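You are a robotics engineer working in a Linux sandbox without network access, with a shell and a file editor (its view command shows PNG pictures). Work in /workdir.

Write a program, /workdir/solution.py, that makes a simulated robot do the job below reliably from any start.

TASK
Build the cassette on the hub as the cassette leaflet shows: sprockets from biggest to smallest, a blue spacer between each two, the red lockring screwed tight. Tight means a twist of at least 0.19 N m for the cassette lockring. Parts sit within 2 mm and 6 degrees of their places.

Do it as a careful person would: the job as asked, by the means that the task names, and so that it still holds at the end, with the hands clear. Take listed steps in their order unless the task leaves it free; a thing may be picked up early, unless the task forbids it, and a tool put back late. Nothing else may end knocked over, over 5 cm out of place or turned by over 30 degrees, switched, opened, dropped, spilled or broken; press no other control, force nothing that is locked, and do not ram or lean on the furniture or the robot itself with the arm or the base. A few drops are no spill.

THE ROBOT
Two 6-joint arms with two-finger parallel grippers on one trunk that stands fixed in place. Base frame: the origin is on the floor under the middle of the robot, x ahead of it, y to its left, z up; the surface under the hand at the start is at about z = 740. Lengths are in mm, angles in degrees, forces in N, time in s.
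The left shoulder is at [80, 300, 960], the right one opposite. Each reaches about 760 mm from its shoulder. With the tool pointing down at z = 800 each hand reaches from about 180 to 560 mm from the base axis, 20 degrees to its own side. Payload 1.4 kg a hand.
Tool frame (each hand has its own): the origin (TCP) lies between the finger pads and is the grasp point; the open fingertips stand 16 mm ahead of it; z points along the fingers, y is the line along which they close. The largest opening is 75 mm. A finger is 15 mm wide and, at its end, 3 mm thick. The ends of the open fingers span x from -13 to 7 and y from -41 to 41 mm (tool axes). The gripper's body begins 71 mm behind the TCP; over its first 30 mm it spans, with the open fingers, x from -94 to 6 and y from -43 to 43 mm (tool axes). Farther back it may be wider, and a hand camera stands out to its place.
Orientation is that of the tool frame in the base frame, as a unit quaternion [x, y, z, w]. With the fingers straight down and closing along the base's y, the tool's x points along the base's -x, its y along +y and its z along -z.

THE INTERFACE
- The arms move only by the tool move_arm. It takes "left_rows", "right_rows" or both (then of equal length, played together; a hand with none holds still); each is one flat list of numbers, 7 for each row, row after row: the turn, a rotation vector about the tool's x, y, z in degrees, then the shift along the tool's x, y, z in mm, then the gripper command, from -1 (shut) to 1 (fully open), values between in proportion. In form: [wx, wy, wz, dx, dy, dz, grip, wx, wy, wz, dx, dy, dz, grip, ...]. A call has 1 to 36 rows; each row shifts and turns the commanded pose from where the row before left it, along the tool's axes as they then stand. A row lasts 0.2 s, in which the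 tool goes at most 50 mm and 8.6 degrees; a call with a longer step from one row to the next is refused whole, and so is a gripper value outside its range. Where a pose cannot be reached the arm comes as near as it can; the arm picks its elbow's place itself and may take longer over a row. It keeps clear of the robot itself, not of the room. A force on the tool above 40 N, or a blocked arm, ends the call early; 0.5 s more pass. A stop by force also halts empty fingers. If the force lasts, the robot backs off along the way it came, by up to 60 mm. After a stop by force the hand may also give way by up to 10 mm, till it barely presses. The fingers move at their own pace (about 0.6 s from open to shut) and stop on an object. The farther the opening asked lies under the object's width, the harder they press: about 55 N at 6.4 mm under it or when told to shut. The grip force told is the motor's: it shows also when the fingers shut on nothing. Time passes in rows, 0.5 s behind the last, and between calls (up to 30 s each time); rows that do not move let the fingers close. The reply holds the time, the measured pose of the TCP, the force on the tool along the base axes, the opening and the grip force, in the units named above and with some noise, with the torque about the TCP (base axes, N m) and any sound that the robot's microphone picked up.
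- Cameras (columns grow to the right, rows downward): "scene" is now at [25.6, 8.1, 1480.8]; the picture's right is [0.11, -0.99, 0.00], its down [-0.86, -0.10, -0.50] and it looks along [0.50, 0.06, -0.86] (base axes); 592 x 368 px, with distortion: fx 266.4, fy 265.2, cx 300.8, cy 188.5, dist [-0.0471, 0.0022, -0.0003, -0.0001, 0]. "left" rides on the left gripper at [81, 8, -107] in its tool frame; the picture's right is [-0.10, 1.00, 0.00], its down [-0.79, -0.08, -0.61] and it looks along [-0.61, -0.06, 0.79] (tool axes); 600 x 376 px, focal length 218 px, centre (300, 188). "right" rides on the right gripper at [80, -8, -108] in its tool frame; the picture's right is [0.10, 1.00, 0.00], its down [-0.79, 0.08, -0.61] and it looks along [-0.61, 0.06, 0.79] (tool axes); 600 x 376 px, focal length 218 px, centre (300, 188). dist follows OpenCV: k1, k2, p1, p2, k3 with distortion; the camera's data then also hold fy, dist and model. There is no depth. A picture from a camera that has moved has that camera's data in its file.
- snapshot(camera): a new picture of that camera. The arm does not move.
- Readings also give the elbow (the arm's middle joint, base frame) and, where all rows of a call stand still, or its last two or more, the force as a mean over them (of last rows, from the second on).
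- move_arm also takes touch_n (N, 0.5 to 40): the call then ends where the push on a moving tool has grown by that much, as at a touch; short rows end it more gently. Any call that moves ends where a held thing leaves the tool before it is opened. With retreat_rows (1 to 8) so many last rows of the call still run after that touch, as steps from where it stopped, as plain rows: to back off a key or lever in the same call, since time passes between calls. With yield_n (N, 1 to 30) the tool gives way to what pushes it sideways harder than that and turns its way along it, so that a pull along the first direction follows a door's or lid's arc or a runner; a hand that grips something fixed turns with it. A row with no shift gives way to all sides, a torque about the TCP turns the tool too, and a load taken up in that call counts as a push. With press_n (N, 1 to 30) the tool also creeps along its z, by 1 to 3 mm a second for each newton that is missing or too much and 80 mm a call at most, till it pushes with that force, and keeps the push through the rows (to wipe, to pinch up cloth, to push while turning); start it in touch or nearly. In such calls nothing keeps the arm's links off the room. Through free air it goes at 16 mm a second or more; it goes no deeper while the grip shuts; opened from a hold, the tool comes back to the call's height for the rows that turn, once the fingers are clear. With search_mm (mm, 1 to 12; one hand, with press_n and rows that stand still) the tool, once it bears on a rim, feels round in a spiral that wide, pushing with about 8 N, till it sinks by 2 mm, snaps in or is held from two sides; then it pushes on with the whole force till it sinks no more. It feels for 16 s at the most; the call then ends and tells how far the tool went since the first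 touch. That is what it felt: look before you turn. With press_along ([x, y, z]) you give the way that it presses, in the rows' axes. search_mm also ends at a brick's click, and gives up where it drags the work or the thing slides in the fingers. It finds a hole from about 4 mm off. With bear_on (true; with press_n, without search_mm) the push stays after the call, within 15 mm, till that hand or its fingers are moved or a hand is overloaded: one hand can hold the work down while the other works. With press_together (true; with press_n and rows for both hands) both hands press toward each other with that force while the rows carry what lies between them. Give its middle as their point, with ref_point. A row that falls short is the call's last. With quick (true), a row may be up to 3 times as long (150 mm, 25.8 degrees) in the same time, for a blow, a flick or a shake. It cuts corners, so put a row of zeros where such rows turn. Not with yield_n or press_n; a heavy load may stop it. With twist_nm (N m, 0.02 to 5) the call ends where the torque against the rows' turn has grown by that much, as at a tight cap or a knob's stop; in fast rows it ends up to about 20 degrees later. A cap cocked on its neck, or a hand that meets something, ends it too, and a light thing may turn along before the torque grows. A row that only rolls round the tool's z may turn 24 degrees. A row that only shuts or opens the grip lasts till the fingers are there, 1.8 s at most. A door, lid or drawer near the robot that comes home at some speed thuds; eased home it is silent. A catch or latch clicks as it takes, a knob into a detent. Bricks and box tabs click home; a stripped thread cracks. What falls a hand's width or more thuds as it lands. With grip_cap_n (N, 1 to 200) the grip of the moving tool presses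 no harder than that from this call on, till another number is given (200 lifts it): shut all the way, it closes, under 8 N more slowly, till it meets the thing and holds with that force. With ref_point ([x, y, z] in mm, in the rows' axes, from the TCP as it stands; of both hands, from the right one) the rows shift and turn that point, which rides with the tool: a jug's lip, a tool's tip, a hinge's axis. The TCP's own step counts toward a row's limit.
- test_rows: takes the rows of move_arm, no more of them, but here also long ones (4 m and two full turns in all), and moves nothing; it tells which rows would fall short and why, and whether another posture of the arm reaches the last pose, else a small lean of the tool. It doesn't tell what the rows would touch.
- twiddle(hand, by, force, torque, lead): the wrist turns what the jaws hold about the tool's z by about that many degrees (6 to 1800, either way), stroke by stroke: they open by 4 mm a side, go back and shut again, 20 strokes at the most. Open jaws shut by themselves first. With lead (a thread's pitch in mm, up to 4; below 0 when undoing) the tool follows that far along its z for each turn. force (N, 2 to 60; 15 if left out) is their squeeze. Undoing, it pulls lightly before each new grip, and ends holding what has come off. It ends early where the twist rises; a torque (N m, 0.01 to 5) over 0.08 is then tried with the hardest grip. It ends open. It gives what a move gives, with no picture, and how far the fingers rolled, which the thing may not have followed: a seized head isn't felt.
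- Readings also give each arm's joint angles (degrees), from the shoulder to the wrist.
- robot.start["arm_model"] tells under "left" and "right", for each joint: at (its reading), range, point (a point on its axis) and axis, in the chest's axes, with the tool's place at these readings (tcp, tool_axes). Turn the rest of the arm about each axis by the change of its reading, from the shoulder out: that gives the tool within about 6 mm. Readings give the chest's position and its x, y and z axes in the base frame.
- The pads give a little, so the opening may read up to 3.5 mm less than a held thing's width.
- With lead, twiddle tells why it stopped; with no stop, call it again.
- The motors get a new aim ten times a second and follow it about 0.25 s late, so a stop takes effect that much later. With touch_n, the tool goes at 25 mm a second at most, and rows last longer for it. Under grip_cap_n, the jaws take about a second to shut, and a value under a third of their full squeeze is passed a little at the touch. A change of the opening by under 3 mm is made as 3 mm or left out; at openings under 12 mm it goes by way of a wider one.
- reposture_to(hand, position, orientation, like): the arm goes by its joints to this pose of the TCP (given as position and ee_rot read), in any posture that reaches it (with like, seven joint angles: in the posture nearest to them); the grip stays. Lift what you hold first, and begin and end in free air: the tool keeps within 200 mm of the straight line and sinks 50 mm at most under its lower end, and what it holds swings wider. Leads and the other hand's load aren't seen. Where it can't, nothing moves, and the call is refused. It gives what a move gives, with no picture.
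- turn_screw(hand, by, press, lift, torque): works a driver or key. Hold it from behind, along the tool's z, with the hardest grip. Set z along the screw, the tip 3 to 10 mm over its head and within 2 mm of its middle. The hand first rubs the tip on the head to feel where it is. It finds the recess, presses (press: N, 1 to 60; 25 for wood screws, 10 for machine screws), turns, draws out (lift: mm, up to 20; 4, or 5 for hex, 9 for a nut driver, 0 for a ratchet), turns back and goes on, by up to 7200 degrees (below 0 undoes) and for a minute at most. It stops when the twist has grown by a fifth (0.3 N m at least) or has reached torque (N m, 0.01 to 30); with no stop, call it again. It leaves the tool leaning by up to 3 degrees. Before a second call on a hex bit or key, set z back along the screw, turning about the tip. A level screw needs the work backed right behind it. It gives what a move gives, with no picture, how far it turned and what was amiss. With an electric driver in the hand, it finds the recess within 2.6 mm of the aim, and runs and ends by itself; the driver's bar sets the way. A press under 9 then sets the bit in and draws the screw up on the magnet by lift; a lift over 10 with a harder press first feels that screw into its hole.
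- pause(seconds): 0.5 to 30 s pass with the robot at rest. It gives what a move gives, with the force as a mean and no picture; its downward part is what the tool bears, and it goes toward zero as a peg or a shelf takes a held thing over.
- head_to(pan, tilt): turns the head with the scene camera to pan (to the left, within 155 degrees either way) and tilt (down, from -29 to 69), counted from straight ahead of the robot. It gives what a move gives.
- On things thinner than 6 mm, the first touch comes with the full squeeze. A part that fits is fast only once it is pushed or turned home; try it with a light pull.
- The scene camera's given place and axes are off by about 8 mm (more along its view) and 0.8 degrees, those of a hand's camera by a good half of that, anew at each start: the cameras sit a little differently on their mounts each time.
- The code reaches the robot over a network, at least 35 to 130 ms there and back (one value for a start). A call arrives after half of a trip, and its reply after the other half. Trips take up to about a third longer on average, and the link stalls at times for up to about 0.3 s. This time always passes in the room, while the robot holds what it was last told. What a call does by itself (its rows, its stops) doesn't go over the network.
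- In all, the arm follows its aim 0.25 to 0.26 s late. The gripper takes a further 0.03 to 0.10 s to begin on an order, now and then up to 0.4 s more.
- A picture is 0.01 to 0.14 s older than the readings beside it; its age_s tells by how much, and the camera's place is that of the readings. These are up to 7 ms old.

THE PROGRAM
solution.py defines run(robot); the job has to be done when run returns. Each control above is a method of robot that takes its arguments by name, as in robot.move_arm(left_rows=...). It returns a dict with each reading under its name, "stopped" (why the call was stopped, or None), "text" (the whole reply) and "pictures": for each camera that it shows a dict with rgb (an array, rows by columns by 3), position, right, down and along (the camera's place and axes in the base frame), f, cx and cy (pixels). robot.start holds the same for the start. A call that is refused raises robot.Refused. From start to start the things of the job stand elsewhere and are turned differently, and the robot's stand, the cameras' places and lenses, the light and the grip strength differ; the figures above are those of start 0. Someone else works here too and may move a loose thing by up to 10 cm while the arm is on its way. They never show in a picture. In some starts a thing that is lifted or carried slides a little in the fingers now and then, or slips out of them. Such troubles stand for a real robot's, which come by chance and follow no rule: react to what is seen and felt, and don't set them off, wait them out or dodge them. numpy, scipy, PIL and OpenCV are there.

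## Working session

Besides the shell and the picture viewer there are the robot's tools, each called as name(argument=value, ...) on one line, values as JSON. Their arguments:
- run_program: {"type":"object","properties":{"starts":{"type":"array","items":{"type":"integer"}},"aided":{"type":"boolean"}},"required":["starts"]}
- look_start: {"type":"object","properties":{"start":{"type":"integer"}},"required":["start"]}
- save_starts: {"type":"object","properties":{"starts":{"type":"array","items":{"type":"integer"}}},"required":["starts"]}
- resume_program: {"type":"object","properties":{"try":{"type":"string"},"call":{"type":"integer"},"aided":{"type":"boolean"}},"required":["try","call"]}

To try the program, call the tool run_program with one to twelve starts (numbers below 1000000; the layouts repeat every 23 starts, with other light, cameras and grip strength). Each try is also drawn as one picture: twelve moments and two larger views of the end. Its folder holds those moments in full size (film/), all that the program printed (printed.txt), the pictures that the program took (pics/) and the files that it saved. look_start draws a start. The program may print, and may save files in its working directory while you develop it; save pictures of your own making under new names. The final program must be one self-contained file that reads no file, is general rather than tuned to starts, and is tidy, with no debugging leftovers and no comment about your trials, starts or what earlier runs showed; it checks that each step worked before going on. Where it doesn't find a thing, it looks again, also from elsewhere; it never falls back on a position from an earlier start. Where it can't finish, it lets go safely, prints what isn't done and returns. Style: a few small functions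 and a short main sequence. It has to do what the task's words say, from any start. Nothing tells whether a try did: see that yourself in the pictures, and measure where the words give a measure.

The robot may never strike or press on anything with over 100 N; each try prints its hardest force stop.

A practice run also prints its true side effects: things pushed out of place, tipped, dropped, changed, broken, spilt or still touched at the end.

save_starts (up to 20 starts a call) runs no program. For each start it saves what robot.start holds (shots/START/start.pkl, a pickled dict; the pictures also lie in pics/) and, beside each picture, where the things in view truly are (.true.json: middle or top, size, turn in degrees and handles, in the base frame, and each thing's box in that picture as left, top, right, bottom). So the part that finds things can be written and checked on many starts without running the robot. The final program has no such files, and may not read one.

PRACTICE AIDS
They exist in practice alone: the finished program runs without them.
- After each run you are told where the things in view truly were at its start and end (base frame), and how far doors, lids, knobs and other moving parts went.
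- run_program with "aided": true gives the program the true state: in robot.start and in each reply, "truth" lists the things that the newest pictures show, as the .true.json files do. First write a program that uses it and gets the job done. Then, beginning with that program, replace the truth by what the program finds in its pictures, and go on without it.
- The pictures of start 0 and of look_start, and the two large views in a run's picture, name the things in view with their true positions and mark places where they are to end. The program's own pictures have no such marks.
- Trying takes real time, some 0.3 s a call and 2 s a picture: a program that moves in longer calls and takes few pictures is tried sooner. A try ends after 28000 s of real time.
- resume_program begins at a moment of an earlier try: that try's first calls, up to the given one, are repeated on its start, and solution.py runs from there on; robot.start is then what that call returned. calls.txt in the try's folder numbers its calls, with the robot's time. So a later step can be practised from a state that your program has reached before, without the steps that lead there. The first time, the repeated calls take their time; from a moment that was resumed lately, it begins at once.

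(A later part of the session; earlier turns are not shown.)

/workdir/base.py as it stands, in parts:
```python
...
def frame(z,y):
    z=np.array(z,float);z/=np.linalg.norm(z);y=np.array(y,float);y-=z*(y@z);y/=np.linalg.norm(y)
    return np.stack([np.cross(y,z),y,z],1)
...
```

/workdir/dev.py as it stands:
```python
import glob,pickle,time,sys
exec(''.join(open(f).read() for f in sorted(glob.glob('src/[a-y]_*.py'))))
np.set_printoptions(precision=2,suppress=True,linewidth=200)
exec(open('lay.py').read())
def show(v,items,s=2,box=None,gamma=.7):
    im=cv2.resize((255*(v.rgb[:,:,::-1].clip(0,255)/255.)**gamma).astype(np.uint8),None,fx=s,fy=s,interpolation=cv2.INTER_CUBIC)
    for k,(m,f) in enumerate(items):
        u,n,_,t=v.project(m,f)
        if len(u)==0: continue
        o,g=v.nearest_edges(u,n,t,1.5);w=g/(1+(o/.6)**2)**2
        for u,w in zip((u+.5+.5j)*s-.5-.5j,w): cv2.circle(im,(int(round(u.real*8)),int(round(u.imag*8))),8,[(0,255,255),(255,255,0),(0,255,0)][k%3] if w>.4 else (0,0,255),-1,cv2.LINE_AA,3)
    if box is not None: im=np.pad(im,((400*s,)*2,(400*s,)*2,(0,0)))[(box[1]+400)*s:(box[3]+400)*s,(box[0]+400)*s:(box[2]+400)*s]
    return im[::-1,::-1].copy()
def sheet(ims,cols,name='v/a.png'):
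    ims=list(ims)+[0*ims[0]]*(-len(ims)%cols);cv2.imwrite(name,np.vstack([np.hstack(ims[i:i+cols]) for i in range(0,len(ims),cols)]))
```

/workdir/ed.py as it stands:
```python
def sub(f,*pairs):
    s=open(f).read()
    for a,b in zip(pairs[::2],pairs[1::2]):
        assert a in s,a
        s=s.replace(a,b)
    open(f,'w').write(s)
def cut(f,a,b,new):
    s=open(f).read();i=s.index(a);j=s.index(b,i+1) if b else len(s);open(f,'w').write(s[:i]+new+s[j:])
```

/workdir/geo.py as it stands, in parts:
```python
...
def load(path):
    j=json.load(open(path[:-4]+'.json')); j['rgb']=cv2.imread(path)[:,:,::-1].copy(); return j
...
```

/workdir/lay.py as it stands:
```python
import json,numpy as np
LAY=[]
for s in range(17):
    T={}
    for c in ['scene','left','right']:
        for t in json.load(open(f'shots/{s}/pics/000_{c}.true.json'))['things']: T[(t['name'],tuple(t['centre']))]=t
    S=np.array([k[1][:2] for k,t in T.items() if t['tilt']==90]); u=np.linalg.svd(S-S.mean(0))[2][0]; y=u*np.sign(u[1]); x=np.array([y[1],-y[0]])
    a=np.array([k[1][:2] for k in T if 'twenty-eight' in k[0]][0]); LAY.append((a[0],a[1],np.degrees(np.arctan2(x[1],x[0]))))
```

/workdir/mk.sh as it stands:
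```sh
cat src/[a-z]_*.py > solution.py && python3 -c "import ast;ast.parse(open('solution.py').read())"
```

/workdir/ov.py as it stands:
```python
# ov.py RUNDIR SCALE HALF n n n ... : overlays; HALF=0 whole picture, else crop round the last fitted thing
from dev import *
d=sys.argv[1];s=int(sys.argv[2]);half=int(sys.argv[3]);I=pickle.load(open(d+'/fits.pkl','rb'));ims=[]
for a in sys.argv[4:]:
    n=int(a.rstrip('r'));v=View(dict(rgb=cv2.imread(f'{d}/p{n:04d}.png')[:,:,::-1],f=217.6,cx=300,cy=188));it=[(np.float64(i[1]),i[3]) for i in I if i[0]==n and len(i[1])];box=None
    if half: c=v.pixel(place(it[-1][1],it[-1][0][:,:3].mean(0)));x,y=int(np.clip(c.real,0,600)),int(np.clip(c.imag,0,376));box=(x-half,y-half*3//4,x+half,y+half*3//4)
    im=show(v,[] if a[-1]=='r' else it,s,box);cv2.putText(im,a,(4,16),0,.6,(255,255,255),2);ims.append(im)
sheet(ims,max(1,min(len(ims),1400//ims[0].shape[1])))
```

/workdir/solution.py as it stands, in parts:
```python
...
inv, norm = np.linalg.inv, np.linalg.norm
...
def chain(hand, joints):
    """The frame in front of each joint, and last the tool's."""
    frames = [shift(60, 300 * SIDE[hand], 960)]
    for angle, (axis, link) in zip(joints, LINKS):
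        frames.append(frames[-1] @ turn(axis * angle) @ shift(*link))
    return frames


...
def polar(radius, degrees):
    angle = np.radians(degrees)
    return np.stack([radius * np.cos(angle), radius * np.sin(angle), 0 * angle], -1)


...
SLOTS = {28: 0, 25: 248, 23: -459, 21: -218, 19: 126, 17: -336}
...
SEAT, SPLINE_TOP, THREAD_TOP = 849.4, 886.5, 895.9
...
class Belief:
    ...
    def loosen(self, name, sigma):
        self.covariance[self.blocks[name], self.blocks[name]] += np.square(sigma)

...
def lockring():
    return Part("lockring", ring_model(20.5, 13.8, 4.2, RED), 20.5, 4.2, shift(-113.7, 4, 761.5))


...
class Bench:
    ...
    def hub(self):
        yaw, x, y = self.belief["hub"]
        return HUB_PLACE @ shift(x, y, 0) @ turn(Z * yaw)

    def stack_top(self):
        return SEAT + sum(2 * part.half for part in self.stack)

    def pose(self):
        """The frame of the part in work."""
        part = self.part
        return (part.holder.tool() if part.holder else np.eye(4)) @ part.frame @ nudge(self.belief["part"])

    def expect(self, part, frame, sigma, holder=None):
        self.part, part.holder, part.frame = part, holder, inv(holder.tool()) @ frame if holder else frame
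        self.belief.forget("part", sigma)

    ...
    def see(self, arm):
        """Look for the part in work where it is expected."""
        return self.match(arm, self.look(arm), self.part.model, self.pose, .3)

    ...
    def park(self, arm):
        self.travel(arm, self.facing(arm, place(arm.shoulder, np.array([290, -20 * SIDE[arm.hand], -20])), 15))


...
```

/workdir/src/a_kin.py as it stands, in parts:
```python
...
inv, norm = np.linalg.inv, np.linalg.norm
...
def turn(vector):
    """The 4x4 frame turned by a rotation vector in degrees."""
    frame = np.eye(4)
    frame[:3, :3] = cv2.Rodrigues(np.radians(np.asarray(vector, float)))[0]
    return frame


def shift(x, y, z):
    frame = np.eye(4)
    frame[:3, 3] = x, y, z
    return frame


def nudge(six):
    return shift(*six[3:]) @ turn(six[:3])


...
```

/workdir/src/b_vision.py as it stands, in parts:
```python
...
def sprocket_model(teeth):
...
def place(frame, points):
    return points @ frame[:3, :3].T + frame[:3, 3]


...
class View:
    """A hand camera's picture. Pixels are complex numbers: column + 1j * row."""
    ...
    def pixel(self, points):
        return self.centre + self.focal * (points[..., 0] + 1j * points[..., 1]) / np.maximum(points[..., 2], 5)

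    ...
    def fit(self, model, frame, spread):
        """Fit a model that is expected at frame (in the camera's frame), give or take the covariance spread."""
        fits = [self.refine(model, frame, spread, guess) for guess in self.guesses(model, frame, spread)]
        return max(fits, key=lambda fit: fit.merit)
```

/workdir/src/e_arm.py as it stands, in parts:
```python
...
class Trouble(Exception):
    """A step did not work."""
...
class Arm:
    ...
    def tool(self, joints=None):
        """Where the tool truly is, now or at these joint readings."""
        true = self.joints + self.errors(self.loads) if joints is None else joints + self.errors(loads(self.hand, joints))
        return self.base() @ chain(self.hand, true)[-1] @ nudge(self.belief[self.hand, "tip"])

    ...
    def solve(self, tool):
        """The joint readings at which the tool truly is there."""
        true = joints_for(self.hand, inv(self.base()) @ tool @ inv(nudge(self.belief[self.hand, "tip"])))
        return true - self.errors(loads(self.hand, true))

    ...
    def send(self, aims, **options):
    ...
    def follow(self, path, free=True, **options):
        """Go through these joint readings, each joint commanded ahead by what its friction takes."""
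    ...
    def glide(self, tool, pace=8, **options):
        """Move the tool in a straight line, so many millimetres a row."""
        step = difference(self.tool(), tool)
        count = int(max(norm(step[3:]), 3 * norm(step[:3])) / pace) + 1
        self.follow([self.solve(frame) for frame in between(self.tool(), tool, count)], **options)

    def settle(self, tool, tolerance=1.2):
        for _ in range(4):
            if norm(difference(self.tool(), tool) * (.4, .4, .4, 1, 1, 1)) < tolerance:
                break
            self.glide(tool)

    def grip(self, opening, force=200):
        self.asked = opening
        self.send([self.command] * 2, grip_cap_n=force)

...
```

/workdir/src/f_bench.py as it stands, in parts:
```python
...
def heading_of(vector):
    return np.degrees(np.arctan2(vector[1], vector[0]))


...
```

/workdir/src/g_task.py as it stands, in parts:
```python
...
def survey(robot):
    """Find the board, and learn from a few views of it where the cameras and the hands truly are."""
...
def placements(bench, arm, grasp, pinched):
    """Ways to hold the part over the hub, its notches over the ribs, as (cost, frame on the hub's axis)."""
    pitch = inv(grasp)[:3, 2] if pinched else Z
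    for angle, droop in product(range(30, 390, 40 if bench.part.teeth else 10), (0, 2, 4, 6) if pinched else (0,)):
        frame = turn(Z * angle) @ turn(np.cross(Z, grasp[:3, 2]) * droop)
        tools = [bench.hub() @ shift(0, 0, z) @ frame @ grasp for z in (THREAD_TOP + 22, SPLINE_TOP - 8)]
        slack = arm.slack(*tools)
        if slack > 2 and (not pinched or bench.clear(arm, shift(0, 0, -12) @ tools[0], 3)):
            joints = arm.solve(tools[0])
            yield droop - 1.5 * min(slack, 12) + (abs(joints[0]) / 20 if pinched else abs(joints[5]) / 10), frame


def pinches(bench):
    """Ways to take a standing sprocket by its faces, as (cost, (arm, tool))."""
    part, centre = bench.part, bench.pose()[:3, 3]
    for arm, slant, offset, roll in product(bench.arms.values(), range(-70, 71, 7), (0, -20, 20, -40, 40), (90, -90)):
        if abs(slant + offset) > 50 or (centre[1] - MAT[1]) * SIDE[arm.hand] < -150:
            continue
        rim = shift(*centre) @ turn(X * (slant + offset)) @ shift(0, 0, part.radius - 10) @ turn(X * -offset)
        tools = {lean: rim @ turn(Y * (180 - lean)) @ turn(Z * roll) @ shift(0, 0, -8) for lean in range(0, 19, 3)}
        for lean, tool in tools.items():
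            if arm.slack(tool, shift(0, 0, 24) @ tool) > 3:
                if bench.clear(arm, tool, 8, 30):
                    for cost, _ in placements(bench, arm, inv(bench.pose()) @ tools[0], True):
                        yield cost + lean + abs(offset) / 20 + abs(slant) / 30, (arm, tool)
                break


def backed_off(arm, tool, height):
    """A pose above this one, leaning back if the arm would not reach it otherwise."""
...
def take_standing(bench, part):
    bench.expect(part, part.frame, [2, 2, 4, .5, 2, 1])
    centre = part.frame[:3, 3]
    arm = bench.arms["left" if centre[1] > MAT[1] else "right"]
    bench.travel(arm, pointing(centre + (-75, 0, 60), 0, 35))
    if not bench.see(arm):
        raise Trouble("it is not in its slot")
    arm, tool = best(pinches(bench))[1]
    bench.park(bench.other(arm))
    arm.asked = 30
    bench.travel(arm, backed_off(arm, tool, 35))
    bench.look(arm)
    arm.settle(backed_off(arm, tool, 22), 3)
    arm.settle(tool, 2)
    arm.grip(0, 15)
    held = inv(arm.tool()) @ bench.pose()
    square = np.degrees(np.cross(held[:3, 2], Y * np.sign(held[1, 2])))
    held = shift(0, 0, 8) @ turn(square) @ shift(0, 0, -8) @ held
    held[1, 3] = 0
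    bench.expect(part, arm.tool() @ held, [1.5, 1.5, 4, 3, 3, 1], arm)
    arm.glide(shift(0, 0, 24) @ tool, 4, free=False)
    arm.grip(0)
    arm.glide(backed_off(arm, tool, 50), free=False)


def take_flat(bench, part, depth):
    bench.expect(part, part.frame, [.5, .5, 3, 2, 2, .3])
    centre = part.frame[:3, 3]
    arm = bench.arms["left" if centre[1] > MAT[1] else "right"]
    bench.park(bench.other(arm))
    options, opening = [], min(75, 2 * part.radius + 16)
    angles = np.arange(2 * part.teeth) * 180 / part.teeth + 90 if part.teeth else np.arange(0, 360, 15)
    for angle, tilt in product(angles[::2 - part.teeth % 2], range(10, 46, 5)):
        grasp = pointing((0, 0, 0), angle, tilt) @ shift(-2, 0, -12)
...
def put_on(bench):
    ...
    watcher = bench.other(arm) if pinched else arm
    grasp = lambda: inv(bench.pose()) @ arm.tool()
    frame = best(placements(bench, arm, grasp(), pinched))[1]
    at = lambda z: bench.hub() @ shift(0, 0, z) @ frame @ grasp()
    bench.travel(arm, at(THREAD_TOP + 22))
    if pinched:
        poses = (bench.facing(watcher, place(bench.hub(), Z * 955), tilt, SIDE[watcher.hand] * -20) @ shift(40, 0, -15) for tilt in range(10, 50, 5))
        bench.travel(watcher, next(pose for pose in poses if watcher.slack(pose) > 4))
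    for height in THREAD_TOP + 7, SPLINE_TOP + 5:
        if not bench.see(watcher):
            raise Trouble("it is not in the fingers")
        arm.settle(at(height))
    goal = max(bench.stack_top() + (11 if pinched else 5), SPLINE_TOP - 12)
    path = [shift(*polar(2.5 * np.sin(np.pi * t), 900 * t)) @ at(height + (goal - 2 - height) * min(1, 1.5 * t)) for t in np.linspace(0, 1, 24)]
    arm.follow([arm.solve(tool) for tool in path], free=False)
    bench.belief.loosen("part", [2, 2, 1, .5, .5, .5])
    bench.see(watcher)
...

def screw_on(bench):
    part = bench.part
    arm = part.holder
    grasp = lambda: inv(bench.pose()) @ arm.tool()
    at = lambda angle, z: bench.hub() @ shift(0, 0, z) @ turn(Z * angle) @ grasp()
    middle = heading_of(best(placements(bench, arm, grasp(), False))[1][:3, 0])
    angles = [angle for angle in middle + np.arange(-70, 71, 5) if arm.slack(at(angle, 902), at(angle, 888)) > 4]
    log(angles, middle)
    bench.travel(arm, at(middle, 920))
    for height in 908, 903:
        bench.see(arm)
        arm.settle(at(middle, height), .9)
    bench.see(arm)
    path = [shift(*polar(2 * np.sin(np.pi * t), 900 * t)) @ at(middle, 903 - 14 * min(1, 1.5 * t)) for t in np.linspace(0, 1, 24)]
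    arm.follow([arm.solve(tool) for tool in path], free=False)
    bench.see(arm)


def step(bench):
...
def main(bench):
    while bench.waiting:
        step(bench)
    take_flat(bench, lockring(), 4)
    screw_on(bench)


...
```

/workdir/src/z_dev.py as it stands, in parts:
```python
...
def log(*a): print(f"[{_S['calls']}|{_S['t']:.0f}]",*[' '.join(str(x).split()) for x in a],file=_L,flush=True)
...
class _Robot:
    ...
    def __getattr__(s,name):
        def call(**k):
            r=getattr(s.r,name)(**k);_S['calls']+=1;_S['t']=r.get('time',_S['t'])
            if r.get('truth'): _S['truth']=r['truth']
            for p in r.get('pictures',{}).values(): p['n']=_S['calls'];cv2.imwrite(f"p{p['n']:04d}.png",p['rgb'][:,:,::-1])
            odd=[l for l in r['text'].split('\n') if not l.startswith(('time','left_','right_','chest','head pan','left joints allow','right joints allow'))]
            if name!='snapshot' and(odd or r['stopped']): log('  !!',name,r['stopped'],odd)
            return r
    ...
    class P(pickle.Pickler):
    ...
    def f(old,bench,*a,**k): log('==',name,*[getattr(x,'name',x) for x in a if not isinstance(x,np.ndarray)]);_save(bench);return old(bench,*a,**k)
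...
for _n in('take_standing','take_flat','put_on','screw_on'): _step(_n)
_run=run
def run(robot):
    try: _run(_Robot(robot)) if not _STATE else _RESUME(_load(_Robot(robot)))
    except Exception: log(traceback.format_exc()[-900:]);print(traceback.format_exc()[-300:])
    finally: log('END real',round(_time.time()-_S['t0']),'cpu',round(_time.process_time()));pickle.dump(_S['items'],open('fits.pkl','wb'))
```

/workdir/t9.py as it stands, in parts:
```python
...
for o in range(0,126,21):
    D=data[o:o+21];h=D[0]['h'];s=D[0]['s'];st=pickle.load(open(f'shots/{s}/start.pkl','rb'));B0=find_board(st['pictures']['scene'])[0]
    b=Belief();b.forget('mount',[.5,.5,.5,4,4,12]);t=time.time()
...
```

```bash
cd /workdir; for s in 0 2 7 4; do echo; echo S$s; grep -E '!!' runs/010_start$s/log.txt | cut -c1-300 | head -5;  grep == runs/010_start$s/log.txt | tail -2; tail -12 runs/010_start$s/log.txt | cut -c1-220; done
```

```text
S0
[125|258] !! move_arm stopped in row 21 (right hand): the held thing left the tool; the commanded pose is now the measured one ['stopped in row 21 (right hand): the held thing left the tool; the commanded pose is now the measured one']
[124|252] == put_on
[125|258] f(old,bench,*a,**k): log('==',name,*[getattr(x,'name',x) for x in a if not isinstance(x,np.ndarray)]);_save(bench);return old(bench,*a,**k) ~~~^^^^^^^^^^^^^^ File "solution.py", line 763, in put_on bench.travel(arm, at(THREAD_TOP + 22)) ~~~~~~~~~~~~^^^^^^^^^^^^^^^^^^^^^^^^^^ File "solution.py", line 625, in travel return arm.follow(path) ~~~~~~~~~~^^^^^^ File "solution.py", line 466, in follow self.send(aims, **options) ~~~~~~~~~^^^^^^^^^^^^^^^^^ File "solution.py", line 457, in send raise Trouble(f"the {self.hand} arm stopped: {self.reply['stopped'] or 'out of reach'}") <run_path>.Trouble: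 the right arm stopped: stopped in row 21 (right hand): the held thing left the tool; the commanded pose is now the measured one
[113|226] == take_standing 23-tooth sprocket
[115|231] pic115 r board 0.71 [-0.8 1.1 -0.8] hub 0.00 FAIL [0.4 0.7 0.4]
[115|231] part 0.47 nudge [-0.3 -1.6 -0.2 -0.1 -0.2 0.8] at [ -0.8 -458.8 801.2] tilt [-57.3 -0.1] phase -13.5
[118|242] pic118 r board 0.51 [-1.9 -1. -2.3] hub 0.00 FAIL [0.4 0.7 0.4]
[119|243] settle r 1 [-1.4 -0.3 -0.6]
[120|245] settle r 1 [-0.7 0.4 0.4]
[121|247] grip (0, 15) -> 2.6 20.9 q [ 10. 64. 29. 84. -14. -86.]
[123|250] grip (0,) -> 2.3 18.8 q [ 9. 66. 25. 88. -13. -86.]
[124|252] == put_on
[125|258] !! move_arm stopped in row 21 (right hand): the held thing left the tool; the commanded pose is now the measured one ['stopped in row 21 (right hand): the held thing left the tool; the commanded pose is now the
[125|258] f(old,bench,*a,**k): log('==',name,*[getattr(x,'name',x) for x in a if not isinstance(x,np.ndarray)]);_save(bench);return old(bench,*a,**k) ~~~^^^^^^^^^^^^^^ File "solution.py", line 763, in put_on bench.travel
[125|258] END real 458 cpu 29

S2
[83|165] !! move_arm stopped in row 19 (left hand): the force on the tool passed its limit at 49 N (the readings are from after the stop); the commanded pose is now the measured one ['stops so far: 1, the hardest at 49 N', 'stopped in row 19 (left hand): the force on the tool passed its limit at 49 
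[69|131] == take_standing 25-tooth sprocket
[82|160] == put_on
[69|131] == take_standing 25-tooth sprocket
[71|134] pic71 l board 0.62 [-0.5 -0.2 -0.7] hub 0.00 FAIL [-0.1 0.1 0.4]
[71|134] part 0.51 nudge [ 0.4 -0.7 0.1 0.5 -0.1 0.5] at [ -0.5 248.1 804.7] tilt [-57.3 0.4] phase -5.5
[74|148] pic74 l board 0.37 [-1.7 1.2 -1. ] hub 0.07 FAIL [-0.1 0.1 0.4]
[76|150] settle l 2 [-1.3 0.2 -2.3]
[78|152] settle l 2 [0. 0.1 1.5]
[79|156] grip (0, 15) -> 4.0 19.6 q [-4. 62. 26. 81. -6. 90.]
[81|158] grip (0,) -> 3.4 57.6 q [-4. 64. 20. 85. -6. 90.]
[82|160] == put_on
[83|165] !! move_arm stopped in row 19 (left hand): the force on the tool passed its limit at 49 N (the readings are from after the stop); the commanded pose is now the measured one ['stops so far: 1, the hardest at 49 N
[83|165] x) for x in a if not isinstance(x,np.ndarray)]);_save(bench);return old(bench,*a,**k) ~~~^^^^^^^^^^^^^^ File "solution.py", line 763, in put_on bench.travel(arm, at(THREAD_TOP + 22)) ~~~~~~~~~~~~^^^^^^^^^^^^^^^^
[83|165] END real 297 cpu 18

S7
[142|275] !! move_arm stopped in row 15 (right hand): the held thing left the tool; the commanded pose is now the measured one ['stopped in row 15 (right hand): the held thing left the tool; the commanded pose is now the measured one']
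[141|270] == put_on
[142|275] f(old,bench,*a,**k): log('==',name,*[getattr(x,'name',x) for x in a if not isinstance(x,np.ndarray)]);_save(bench);return old(bench,*a,**k) ~~~^^^^^^^^^^^^^^ File "solution.py", line 763, in put_on bench.travel(arm, at(THREAD_TOP + 22)) ~~~~~~~~~~~~^^^^^^^^^^^^^^^^^^^^^^^^^^ File "solution.py", line 625, in travel return arm.follow(path) ~~~~~~~~~~^^^^^^ File "solution.py", line 466, in follow self.send(aims, **options) ~~~~~~~~~^^^^^^^^^^^^^^^^^ File "solution.py", line 457, in send raise Trouble(f"the {self.hand} arm stopped: {self.reply['stopped'] or 'out of reach'}") <run_path>.Trouble: the right arm stopped: stopped in row 15 (right hand): the held thing left the tool; the commanded pose is now the measured one
[126|245] == take_standing 23-tooth sprocket
[128|249] pic128 r board 0.72 [ 0.3 1.8 -0.5] hub 0.00 FAIL [-0. 0.1 -0. ]
[128|249] part 0.50 nudge [-0.2 -2. -0.2 -0. -0.3 0.7] at [ -0.7 -458.7 801.1] tilt [-57.3 -0. ] phase -17.2
[131|258] pic131 r board 0.69 [-1.6 0.1 -3.5] hub 0.00 FAIL [-0. 0.1 -0. ]
[135|262] settle r 4 [ 0. -0.4 -3.2]
[137|264] settle r 2 [-0.4 0.1 -1.2]
[138|266] grip (0, 15) -> 3.4 21.5 q [ 5. 70. 25. 71. -34. -96.]
[140|269] grip (0,) -> 3.2 21.3 q [ 4. 70. 23. 73. -32. -96.]
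[141|270] == put_on
[142|275] !! move_arm stopped in row 15 (right hand): the held thing left the tool; the commanded pose is now the measured one ['stopped in row 15 (right hand): the held thing left the tool; the commanded pose is now the
[142|275] f(old,bench,*a,**k): log('==',name,*[getattr(x,'name',x) for x in a if not isinstance(x,np.ndarray)]);_save(bench);return old(bench,*a,**k) ~~~^^^^^^^^^^^^^^ File "solution.py", line 763, in put_on bench.travel
[142|275] END real 499 cpu 26

S4
[283|534] !! move_arm None ['heard: thud']
[338|629] !! move_arm None ["right hand out of reach, approached as far as the arm can: row 5 (row 5: the arm would meet the robot's body; short by 4.0 mm and 1.0 degrees)"]
[324|604] == put_on
[338|629] *a,**k) ~~^^^^^^^^^^^^ File "solution.py", line 883, in f def f(old,bench,*a,**k): log('==',name,*[getattr(x,'name',x) for x in a if not isinstance(x,np.ndarray)]);_save(bench);return old(bench,*a,**k) ~~~^^^^^^^^^^^^^^ File "solution.py", line 773, in put_on arm.follow([arm.solve(tool) for tool in path], free=False) ~~~~~~~~~~^^^^^^^^^^^^^^^^^^^^^^^^^^^^^^^^^^^^^^^^^^^^^^^^ File "solution.py", line 466, in follow self.send(aims, **options) ~~~~~~~~~^^^^^^^^^^^^^^^^^ File "solution.py", line 457, in send raise Trouble(f"the {self.hand} arm stopped: {self.reply['stopped'] or 'out of reach'}") <run_path>.Trouble: the right arm stopped: out of reach
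[321|600] grip (0, 15) -> 1.6 17.4 q [ 4. 55. 44. 81. -6. 98.]
[323|603] grip (0,) -> 1.2 52.6 q [ 4. 55. 40. 85. -5. 98.]
[324|604] == put_on
[328|620] pic328 l board 0.42 [ 0.7 1.3 -0.2] hub 0.49 [-0.1 -0.3 -2.4]
[328|620] part 0.48 nudge [ 0.2 0.4 0.4 -1.2 1.9 -0.1] ONHUB [ -2.3 -3.5 908.7] tilt [1.1 1.6] phase 0.7 inhand [-0.4 0. 37.4]
[332|623] settle r 4 [-1.1 -1.3 3.5]
[333|623] pic333 l board 0.41 [-0. -0.2 0.1] hub 0.50 [-0.2 -0.4 -2.8]
[333|623] part 0.48 nudge [-0.5 -0.1 -0.1 0.3 -1.2 -0.2] ONHUB [ -1. -2.5 906.5] tilt [-0.7 -0.5] phase -0.4 inhand [ 0.2 0.1 37.7]
[337|628] settle r 4 [ 0.5 -0.7 12.9]
[338|629] !! move_arm None ["right hand out of reach, approached as far as the arm can: row 5 (row 5: the arm would meet the robot's body; short by 4.0 mm and 1.0 degrees)"]
[338|629] *a,**k) ~~^^^^^^^^^^^^ File "solution.py", line 883, in f def f(old,bench,*a,**k): log('==',name,*[getattr(x,'name',x) for x in a if not isinstance(x,np.ndarray)]);_save(bench);return old(bench,*a,**k) ~~~^^^^^
[338|629] END real 1464 cpu 61
```

```bash
cd /workdir && f(){ sed -n "/$2/,/$3/p" runs/010_start$1/log.txt | grep -v 'board 0.[4-9]' | cut -c1-170; }; echo S0; f 0 'spacer 2' '23-tooth'; echo S7; f 7 'spacer 2' '23-tooth' | tail -12; echo S4; f 4 '25-tooth' 'spacer 2'
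```

```text
S0
[93|188] == take_flat spacer 2 6
[96|199] part 0.52 nudge [ 0.1 -0.2 -0. -0.1 0. 0.1] at [-151.1 -319. 763.5] tilt [-0.2 -0.1] phase 10.0
[97|200] settle r 1 [ 0.8 -0.5 0. ]
[98|201] settle r 1 [-0.2 -0. -0.1]
[99|203] grip (0, 30) -> 41.8 25.8 q [19. 33. 99. 30. -4. 14.]
[100|205] == put_on
[102|211] part 0.66 nudge [-0.2 -0.1 -0. -0.4 0.6 -0.5] ONHUB [ -0.7 -0. 919.5] tilt [-0.5 0.1] phase 9.7 inhand [ 1. 0.6 10.8]
[105|214] settle r 3 [0.2 0.5 1.1]
[106|214] part 0.65 nudge [-0.1 -0. -0. 0.1 -0. -0. ] ONHUB [ -0.2 1.7 903.8] tilt [-0. 0.1] phase 10.2 inhand [ 1. 0.6 10.8]
[107|216] settle r 1 [-0.8 0.1 -0.7]
[109|221] part 0.51 nudge [-0.3 1. -0. -0.2 -0. 0.3] ONHUB [ 0.2 2.2 888.7] tilt [-0.4 0.1] phase 9.7 inhand [ 1. 0.6 10.5]
[110|223] grip (53.8,) -> 53.6 0.0 q [41. 44. 49. 67. 2. -3.]
[112|224] part 0.03 FAIL nudge [ 0.3 -0.2 -0. 0.1 0. 1.6] ONHUB [ -0.2 -0.1 856.8] tilt [ 0. -0.] phase 9.8
[113|226] == take_standing 23-tooth sprocket
S7
[108|219] settle r 1 [-2.3 -0.2 -1.8]
[110|221] settle r 2 [ 0.1 -0.4 -0.6]
[111|223] grip (0, 30) -> 42.0 25.8 q [ 2. 42. 82. 42. 1. 0.]
[112|225] == put_on
[114|230] part 0.66 nudge [-0.1 -0.2 0. 0.2 0.6 -0. ] ONHUB [ -0.3 1.8 918.6] tilt [-0.1 -0.2] phase -0.3 inhand [ 1.5 0.6 10.5]
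[118|234] settle r 4 [-2.9 0.7 -1. ]
[119|234] part 0.62 nudge [-0. -0.1 0. 0.1 -0. -0.1] ONHUB [ -2.6 0.6 901.6] tilt [0.5 0.1] phase 0.1 inhand [ 1.4 0.6 10.6]
[120|235] settle r 1 [-0.1 -1. 0.2]
[122|240] part 0.40 nudge [-0.3 0.5 -0. 0.1 -0. 0.3] ONHUB [ 0.3 1.6 888.2] tilt [-0.7 0.1] phase -0.1 inhand [ 1.2 0.6 10.4]
[123|242] grip (53.8,) -> 53.8 0.0 q [27. 47. 44. 74. 3. -4.]
[125|243] part 0.04 FAIL nudge [-0.9 -0.2 0. 0. -0.7 -2.3] ONHUB [ 0. 0. 856.8] tilt [ 0. -0.] phase -0.0
[126|245] == take_standing 23-tooth sprocket
S4
[69|130] == take_standing 25-tooth sprocket
[71|132] part 0.54 nudge [-0.2 -0.2 -0. 0.2 0.1 0.6] at [ -0.6 247.9 805. ] tilt [-57.3 -0.2] phase -1.8
[76|150] settle l 2 [-1.2 0.4 0.5]
[80|154] settle l 4 [-0.5 1.7 -1.2]
[81|156] grip (0, 15) -> 2.0 19.6 q [-11. 65. 31. 87. 29. 79.]
[83|160] grip (0,) -> 2.0 18.5 q [-11. 66. 25. 93. 28. 80.]
[84|161] == put_on
[87|174] part 0.56 nudge [-0. 0.4 0.1 0.8 0.1 -0.4] ONHUB [ 0.2 -0.7 917.6] tilt [ 0.4 -2.4] phase 0.2 inhand [-0.7 0.1 49.2]
[91|178] settle l 4 [-0.4 -0.6 -0.2]
[92|178] part 0.53 nudge [ 0.1 -0.1 -0.2 -0.5 -0.5 0.7] ONHUB [ -1.3 -0.4 903.4] tilt [-0.2 -2. ] phase -0.1 inhand [-0.5 -0. 49.1]
[96|182] settle l 4 [-0.7 -0.4 0.6]
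[98|187] part 0.55 nudge [-0.9 -1.1 -0.3 -0.3 -0.9 1.8] ONHUB [ 1.2 -1.8 892.3] tilt [-2.4 0.7] phase -1.0 inhand [-0.1 -0.8 49.1]
[99|188] grip (14.0,) -> 14.0 0.0 q [-13. 54. 99. -59. -73. -87.]
[101|190] part 0.11 FAIL nudge [ 5.2 -1.8 -1.1 -0. -0.3 -3.4] ONHUB [ -0.2 -0.1 854.6] tilt [-0. -0.] phase 0.1
[103|197] == take_flat spacer 2 6
```

```bash
cd /workdir && python3 ov.py runs/010_start4 3 75 92r 98r 101r && cp v/a.png v/b.png && python3 ov.py runs/010_start0 3 75 106r 109r 112r && python3 -c "
import cv2,numpy as np
cv2.imwrite('v/a.png',np.vstack([cv2.imread('v/b.png'),cv2.imread('v/a.png')]))"; grep -E 'pic(87|92|98|101) ' runs/010_start4/log.txt
```

```text
[87|174] pic87 r board 0.61 [ 0.5 -0.8 -0.2] hub 0.39 [ 0. -0.4 0.6]
[92|178] pic92 r board 0.60 [ 0.2 -0.1 -0.1] hub 0.46 [ 0. -0.3 0.7]
[98|187] pic98 r board 0.63 [ 0.1 -0.1 -0.1] hub 0.42 [ 0.1 -0.4 0.7]
[101|190] pic101 r board 0.53 [ 0.1 -0.1 -0.1] hub 0.42 [-0. -0.2 0.7]
```

View /workdir/v/a.png

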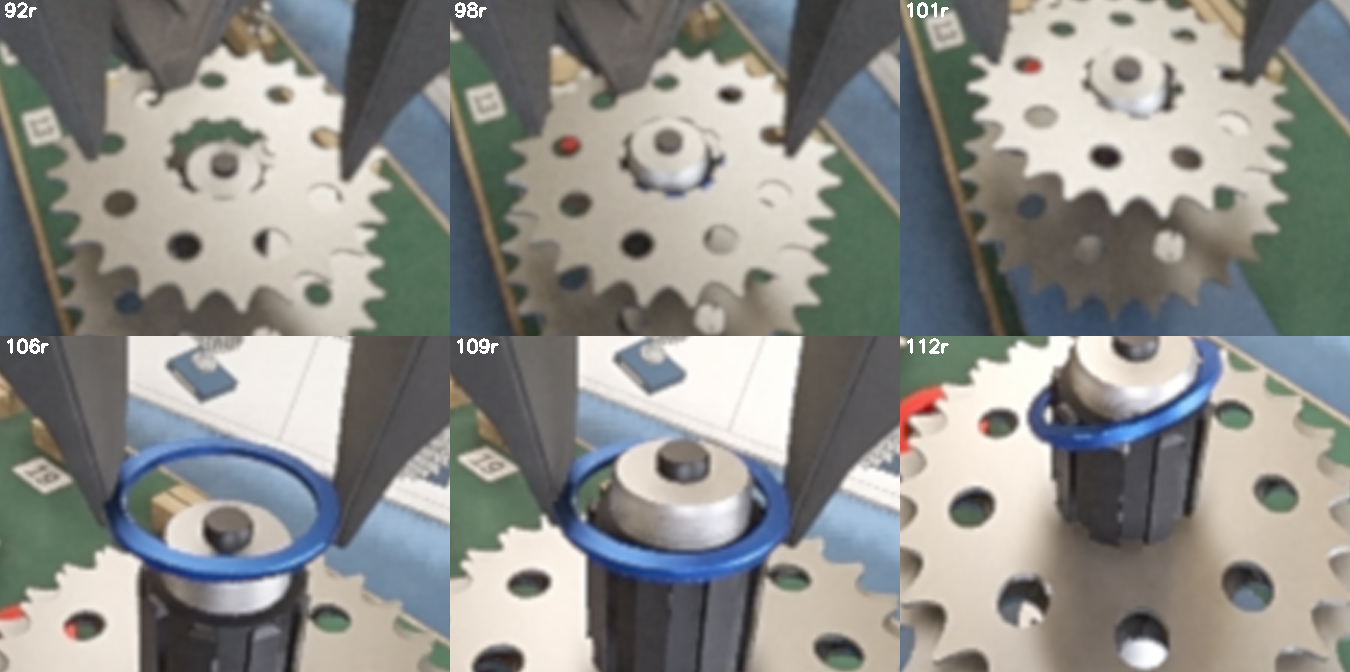

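```bash
cd /workdir && cat > t11.py <<'E'
from dev import *
d='runs/010_start4';I=pickle.load(open(d+'/fits.pkl','rb'));ims=[]
for n,z in((92,903),(98,890),(101,888)):
    v=View(dict(rgb=cv2.imread(f'{d}/p{n:04d}.png')[:,:,::-1],f=217.6,cx=300,cy=188));it=[i for i in I if i[0]==n];H=it[1][3];P=inv(H)@it[2][3]
    F=H@shift(0,0,z)@turn(Z*heading_of(P[:3,0]));m=sprocket_model(25);f=v.fit(m,F,np.diag([9,9,64,9,9,16.]));P=inv(H)@F@nudge(f.nudge)
    print(n,f.share,P[:3,3],np.degrees(P[:2,2]),heading_of(P[:3,0]),np.sqrt(np.diag(inv(f.information))),inv(H)[:3,3]);c=v.pixel(place(H,Z*890));x,y=int(c.real),int(c.imag)
    ims.append(show(v,[(np.float64(it[1][1]),H),(m,F@nudge(f.nudge))],4,(x-58,y-58,x+58,y+50)))
sheet(ims,3)
E
python3 t11.py
```

```text
92 0.46482339838312275 [ -1.43  -0.72 903.85] [-0.02 -2.08] -50.047974359762115 [0.23 0.27 0.14 0.15 0.29 0.38] [ -61.9  -128.96 1053.48]
98 0.49131800365256617 [  0.94  -2.27 893.07] [-2.3   0.98] -50.96753701388618 [0.24 0.26 0.13 0.17 0.29 0.39] [ -62.11 -128.71 1053.6 ]
101 0.5142479703375804 [  2.62   0.06 890.63] [9.72 4.25] -48.56802553142522 [0.19 0.21 0.14 0.15 0.41 0.37] [ -62.09 -128.82 1053.68]
```

View /workdir/v/a.png

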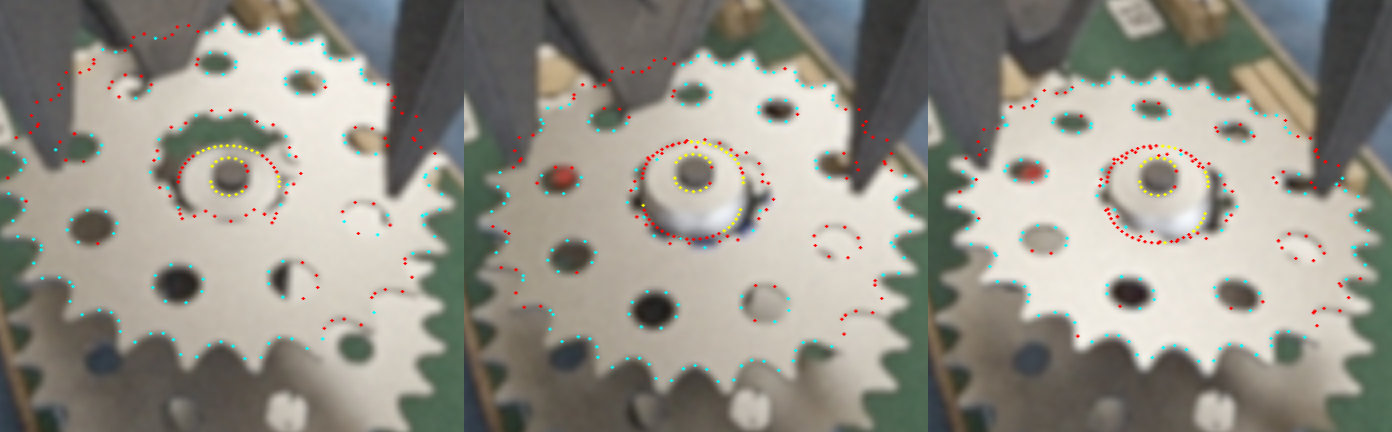

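```bash
cd /workdir && grep 'grip (1[0-9]' runs/010_start4/log.txt
python3 - <<'E'
from ed import *
cut('src/g_task.py','    arm.grip(0, 15)','def take_flat','''    arm.grip(0, 4)
    held = inv(arm.tool()) @ bench.pose()
    square = np.degrees(np.cross(held[:3, 2], Y * np.sign(held[1, 2])))
    held = shift(0, 0, 8) @ turn(square) @ shift(0, 0, -8) @ held
    held[1, 3] = 0
    bench.expect(part, arm.tool() @ held, [1.5, 1.5, 4, 3, 3, 1], arm)
    start = arm.tool()[2, 3]
    arm.glide(shift(0, 0, 24) @ tool, 4, free=False)
    for pull in 1, 2, 3:
        log('   lifted', arm.tool()[2, 3] - start, arm.opening, arm.reply[arm.hand + '_gripper_force'], arm.reply[arm.hand + '_contact_force'], 'lean', norm(square))
        if arm.tool()[2, 3] > start + 18:
            break
        arm.follow([arm.solve(shift(0, 0, 24) @ tool) - np.eye(6)[1] * pull] * 2, free=False)
    else:
        raise Trouble("it sticks in its slot")
    arm.glide(backed_off(arm, tool, 32), free=False)
    arm.grip(0)
    arm.glide(backed_off(arm, tool, 55), free=False)


''')
cut('src/g_task.py','    for height in THREAD_TOP + 7','def screw_on','''    on_hub = lambda: (inv(bench.hub()) @ bench.pose())[:3, 3]
    if not bench.see(watcher):
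        raise Trouble("it is not in the fingers")
    arm.settle(at(THREAD_TOP + 7))
    goal = max(bench.stack_top() + (10 if pinched else 3), SPLINE_TOP - 10)
    bench.see(watcher)
    drift = np.zeros(3)
    for attempt in range(8):
        hover = min(THREAD_TOP + 3, on_hub()[2] + 5)
        arm.settle(at(hover), .9)
        path = [shift(*polar(1.5 * np.sin(np.pi * t ** 2), 720 * t) - drift) @ at(hover + (goal - hover) * min(1, 1.3 * t)) for t in np.linspace(0, 1, 12)]
        arm.follow([arm.solve(tool) for tool in path], free=False)
        bench.belief.loosen("part", [2, 2, 1, .5, .5, .5])
        bench.see(watcher)
        if on_hub()[2] < max(SPLINE_TOP - 2, bench.stack_top() + 7):
            break
        drift += .4 * on_hub() * (1, 1, 0)
    else:
        raise Trouble("it doesn't go onto the splines")
    log('   force', arm.reply[arm.hand + '_gripper_force'], 'attempts', attempt + 1)
    arm.glide(arm.tool(), free=False)
    arm.grip(arm.opening + 12)
    seat = bench.stack_top() + part.half
    bench.expect(part, bench.hub() @ shift(0, 0, seat) @ turn(Z * heading_of(frame[:3, 0])), [3, 3, 3, .7, .7, 4])
    arm.glide(arm.tool() @ shift(0, 0, -42) if pinched else shift(0, 0, 912 - goal) @ arm.tool(), free=False)
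    if pinched:
        arm.glide(shift(0, 0, 20) @ arm.tool())
    if not bench.see(watcher) or abs(on_hub()[2] - seat) > 1.5:
        raise Trouble("it has not slid down to its place")
    bench.waiting.remove(part)
    bench.stack.append(part)
    if pinched:
        bench.park(watcher)


''')
sub('src/g_task.py',"    pitch = inv(grasp)[:3, 2] if pinched else Z\n","","part.radius - 10) @ turn(X * -offset)","part.radius - 7) @ turn(X * -offset)","yield cost + lean +","yield cost + 2 * lean +",
"            joints = arm.solve(tools[0])\n            yield droop","            joints = arm.solve(tools[0])\n            if chain(arm.hand, joints)[3][0, 3] > 230:\n                yield droop")
sub('src/e_arm.py',"def grip(self, opening, force=200):\n        self.asked = opening\n        self.send([self.command] * 2,","def grip(self, opening, force=100):\n        self.asked = opening\n        self.send([self.command] * 2,")
sub('src/z_dev.py',"_run=run\n","""_run=run
def _start(robot): return next((s for s,p in _STARTS.items() if norm(np.subtract(p,robot.start['right_position']+robot.start['left_position']))<1),None)
def _run(robot):
    mode=_MODES.get(_start(robot));b=survey(robot)
    if mode=='stand': b.waiting=[p for p in b.waiting if p.teeth in SLOTS]
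    if mode in('flat','ring'):
        step(b);keep=[p for p in b.waiting if p.teeth in SLOTS];todo=[p for p in b.waiting if p.teeth not in SLOTS];todo=[todo[i] for i in(0,6,1,8,2,10)] if mode=='flat' else []
        b.waiting=todo+keep
        for p in todo: step(b)
        take_flat(b, lockring(), 4);screw_on(b);return
    main(b)
""","odd or r['stopped']): log('  !!',name,r['stopped'],odd)","odd or r['stopped']): log('  !!',name,odd)",
"log(traceback.format_exc()[-900:]);print(traceback.format_exc()[-300:])","log('EXC',[(f.name,f.lineno) for f in traceback.extract_tb(e.__traceback__)[-5:]],repr(e))","except Exception:","except Exception as e:")
import pickle
S={s:list(pickle.load(open(f'shots/{s}/start.pkl','rb'))['right_position'])+list(pickle.load(open(f'shots/{s}/start.pkl','rb'))['left_position']) for s in range(17)}
open('src/z_dev.py','a').write(f'_STARTS={S}\n_MODES={{}}\n')
E
sh mk.sh; echo "_MODES={7:'stand',2:'stand',0:'flat',4:'ring'}" >> solution.py; cat > lg.sh <<'E'
# lg.sh RUN START [from] [to]
sed -n "/${3:-.}/,/${4:-END}/p" runs/$1_start$2/log.txt | grep -v 'board 0.[3-9][0-9] \[' | sed 's/nudge \[[^]]*\] //' | cut -c1-220
E
```

```text
[39|77] grip (13.6,) -> 13.7 0.7 q [-13. 59. 95. -63. -69. -92.]
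[99|188] grip (14.0,) -> 14.0 0.0 q [-13. 54. 99. -59. -73. -87.]
[159|299] grip (13.2,) -> 13.3 0.0 q [ 10. 51. 104. -62. 74. 86.]
[220|409] grip (14.7,) -> 14.4 0.0 q [ 10. 50. 107. -67. 71. 88.]
[278|520] grip (14.0,) -> 13.3 0.1 q [-16. 52. 99. -59. -77. -87.]
```

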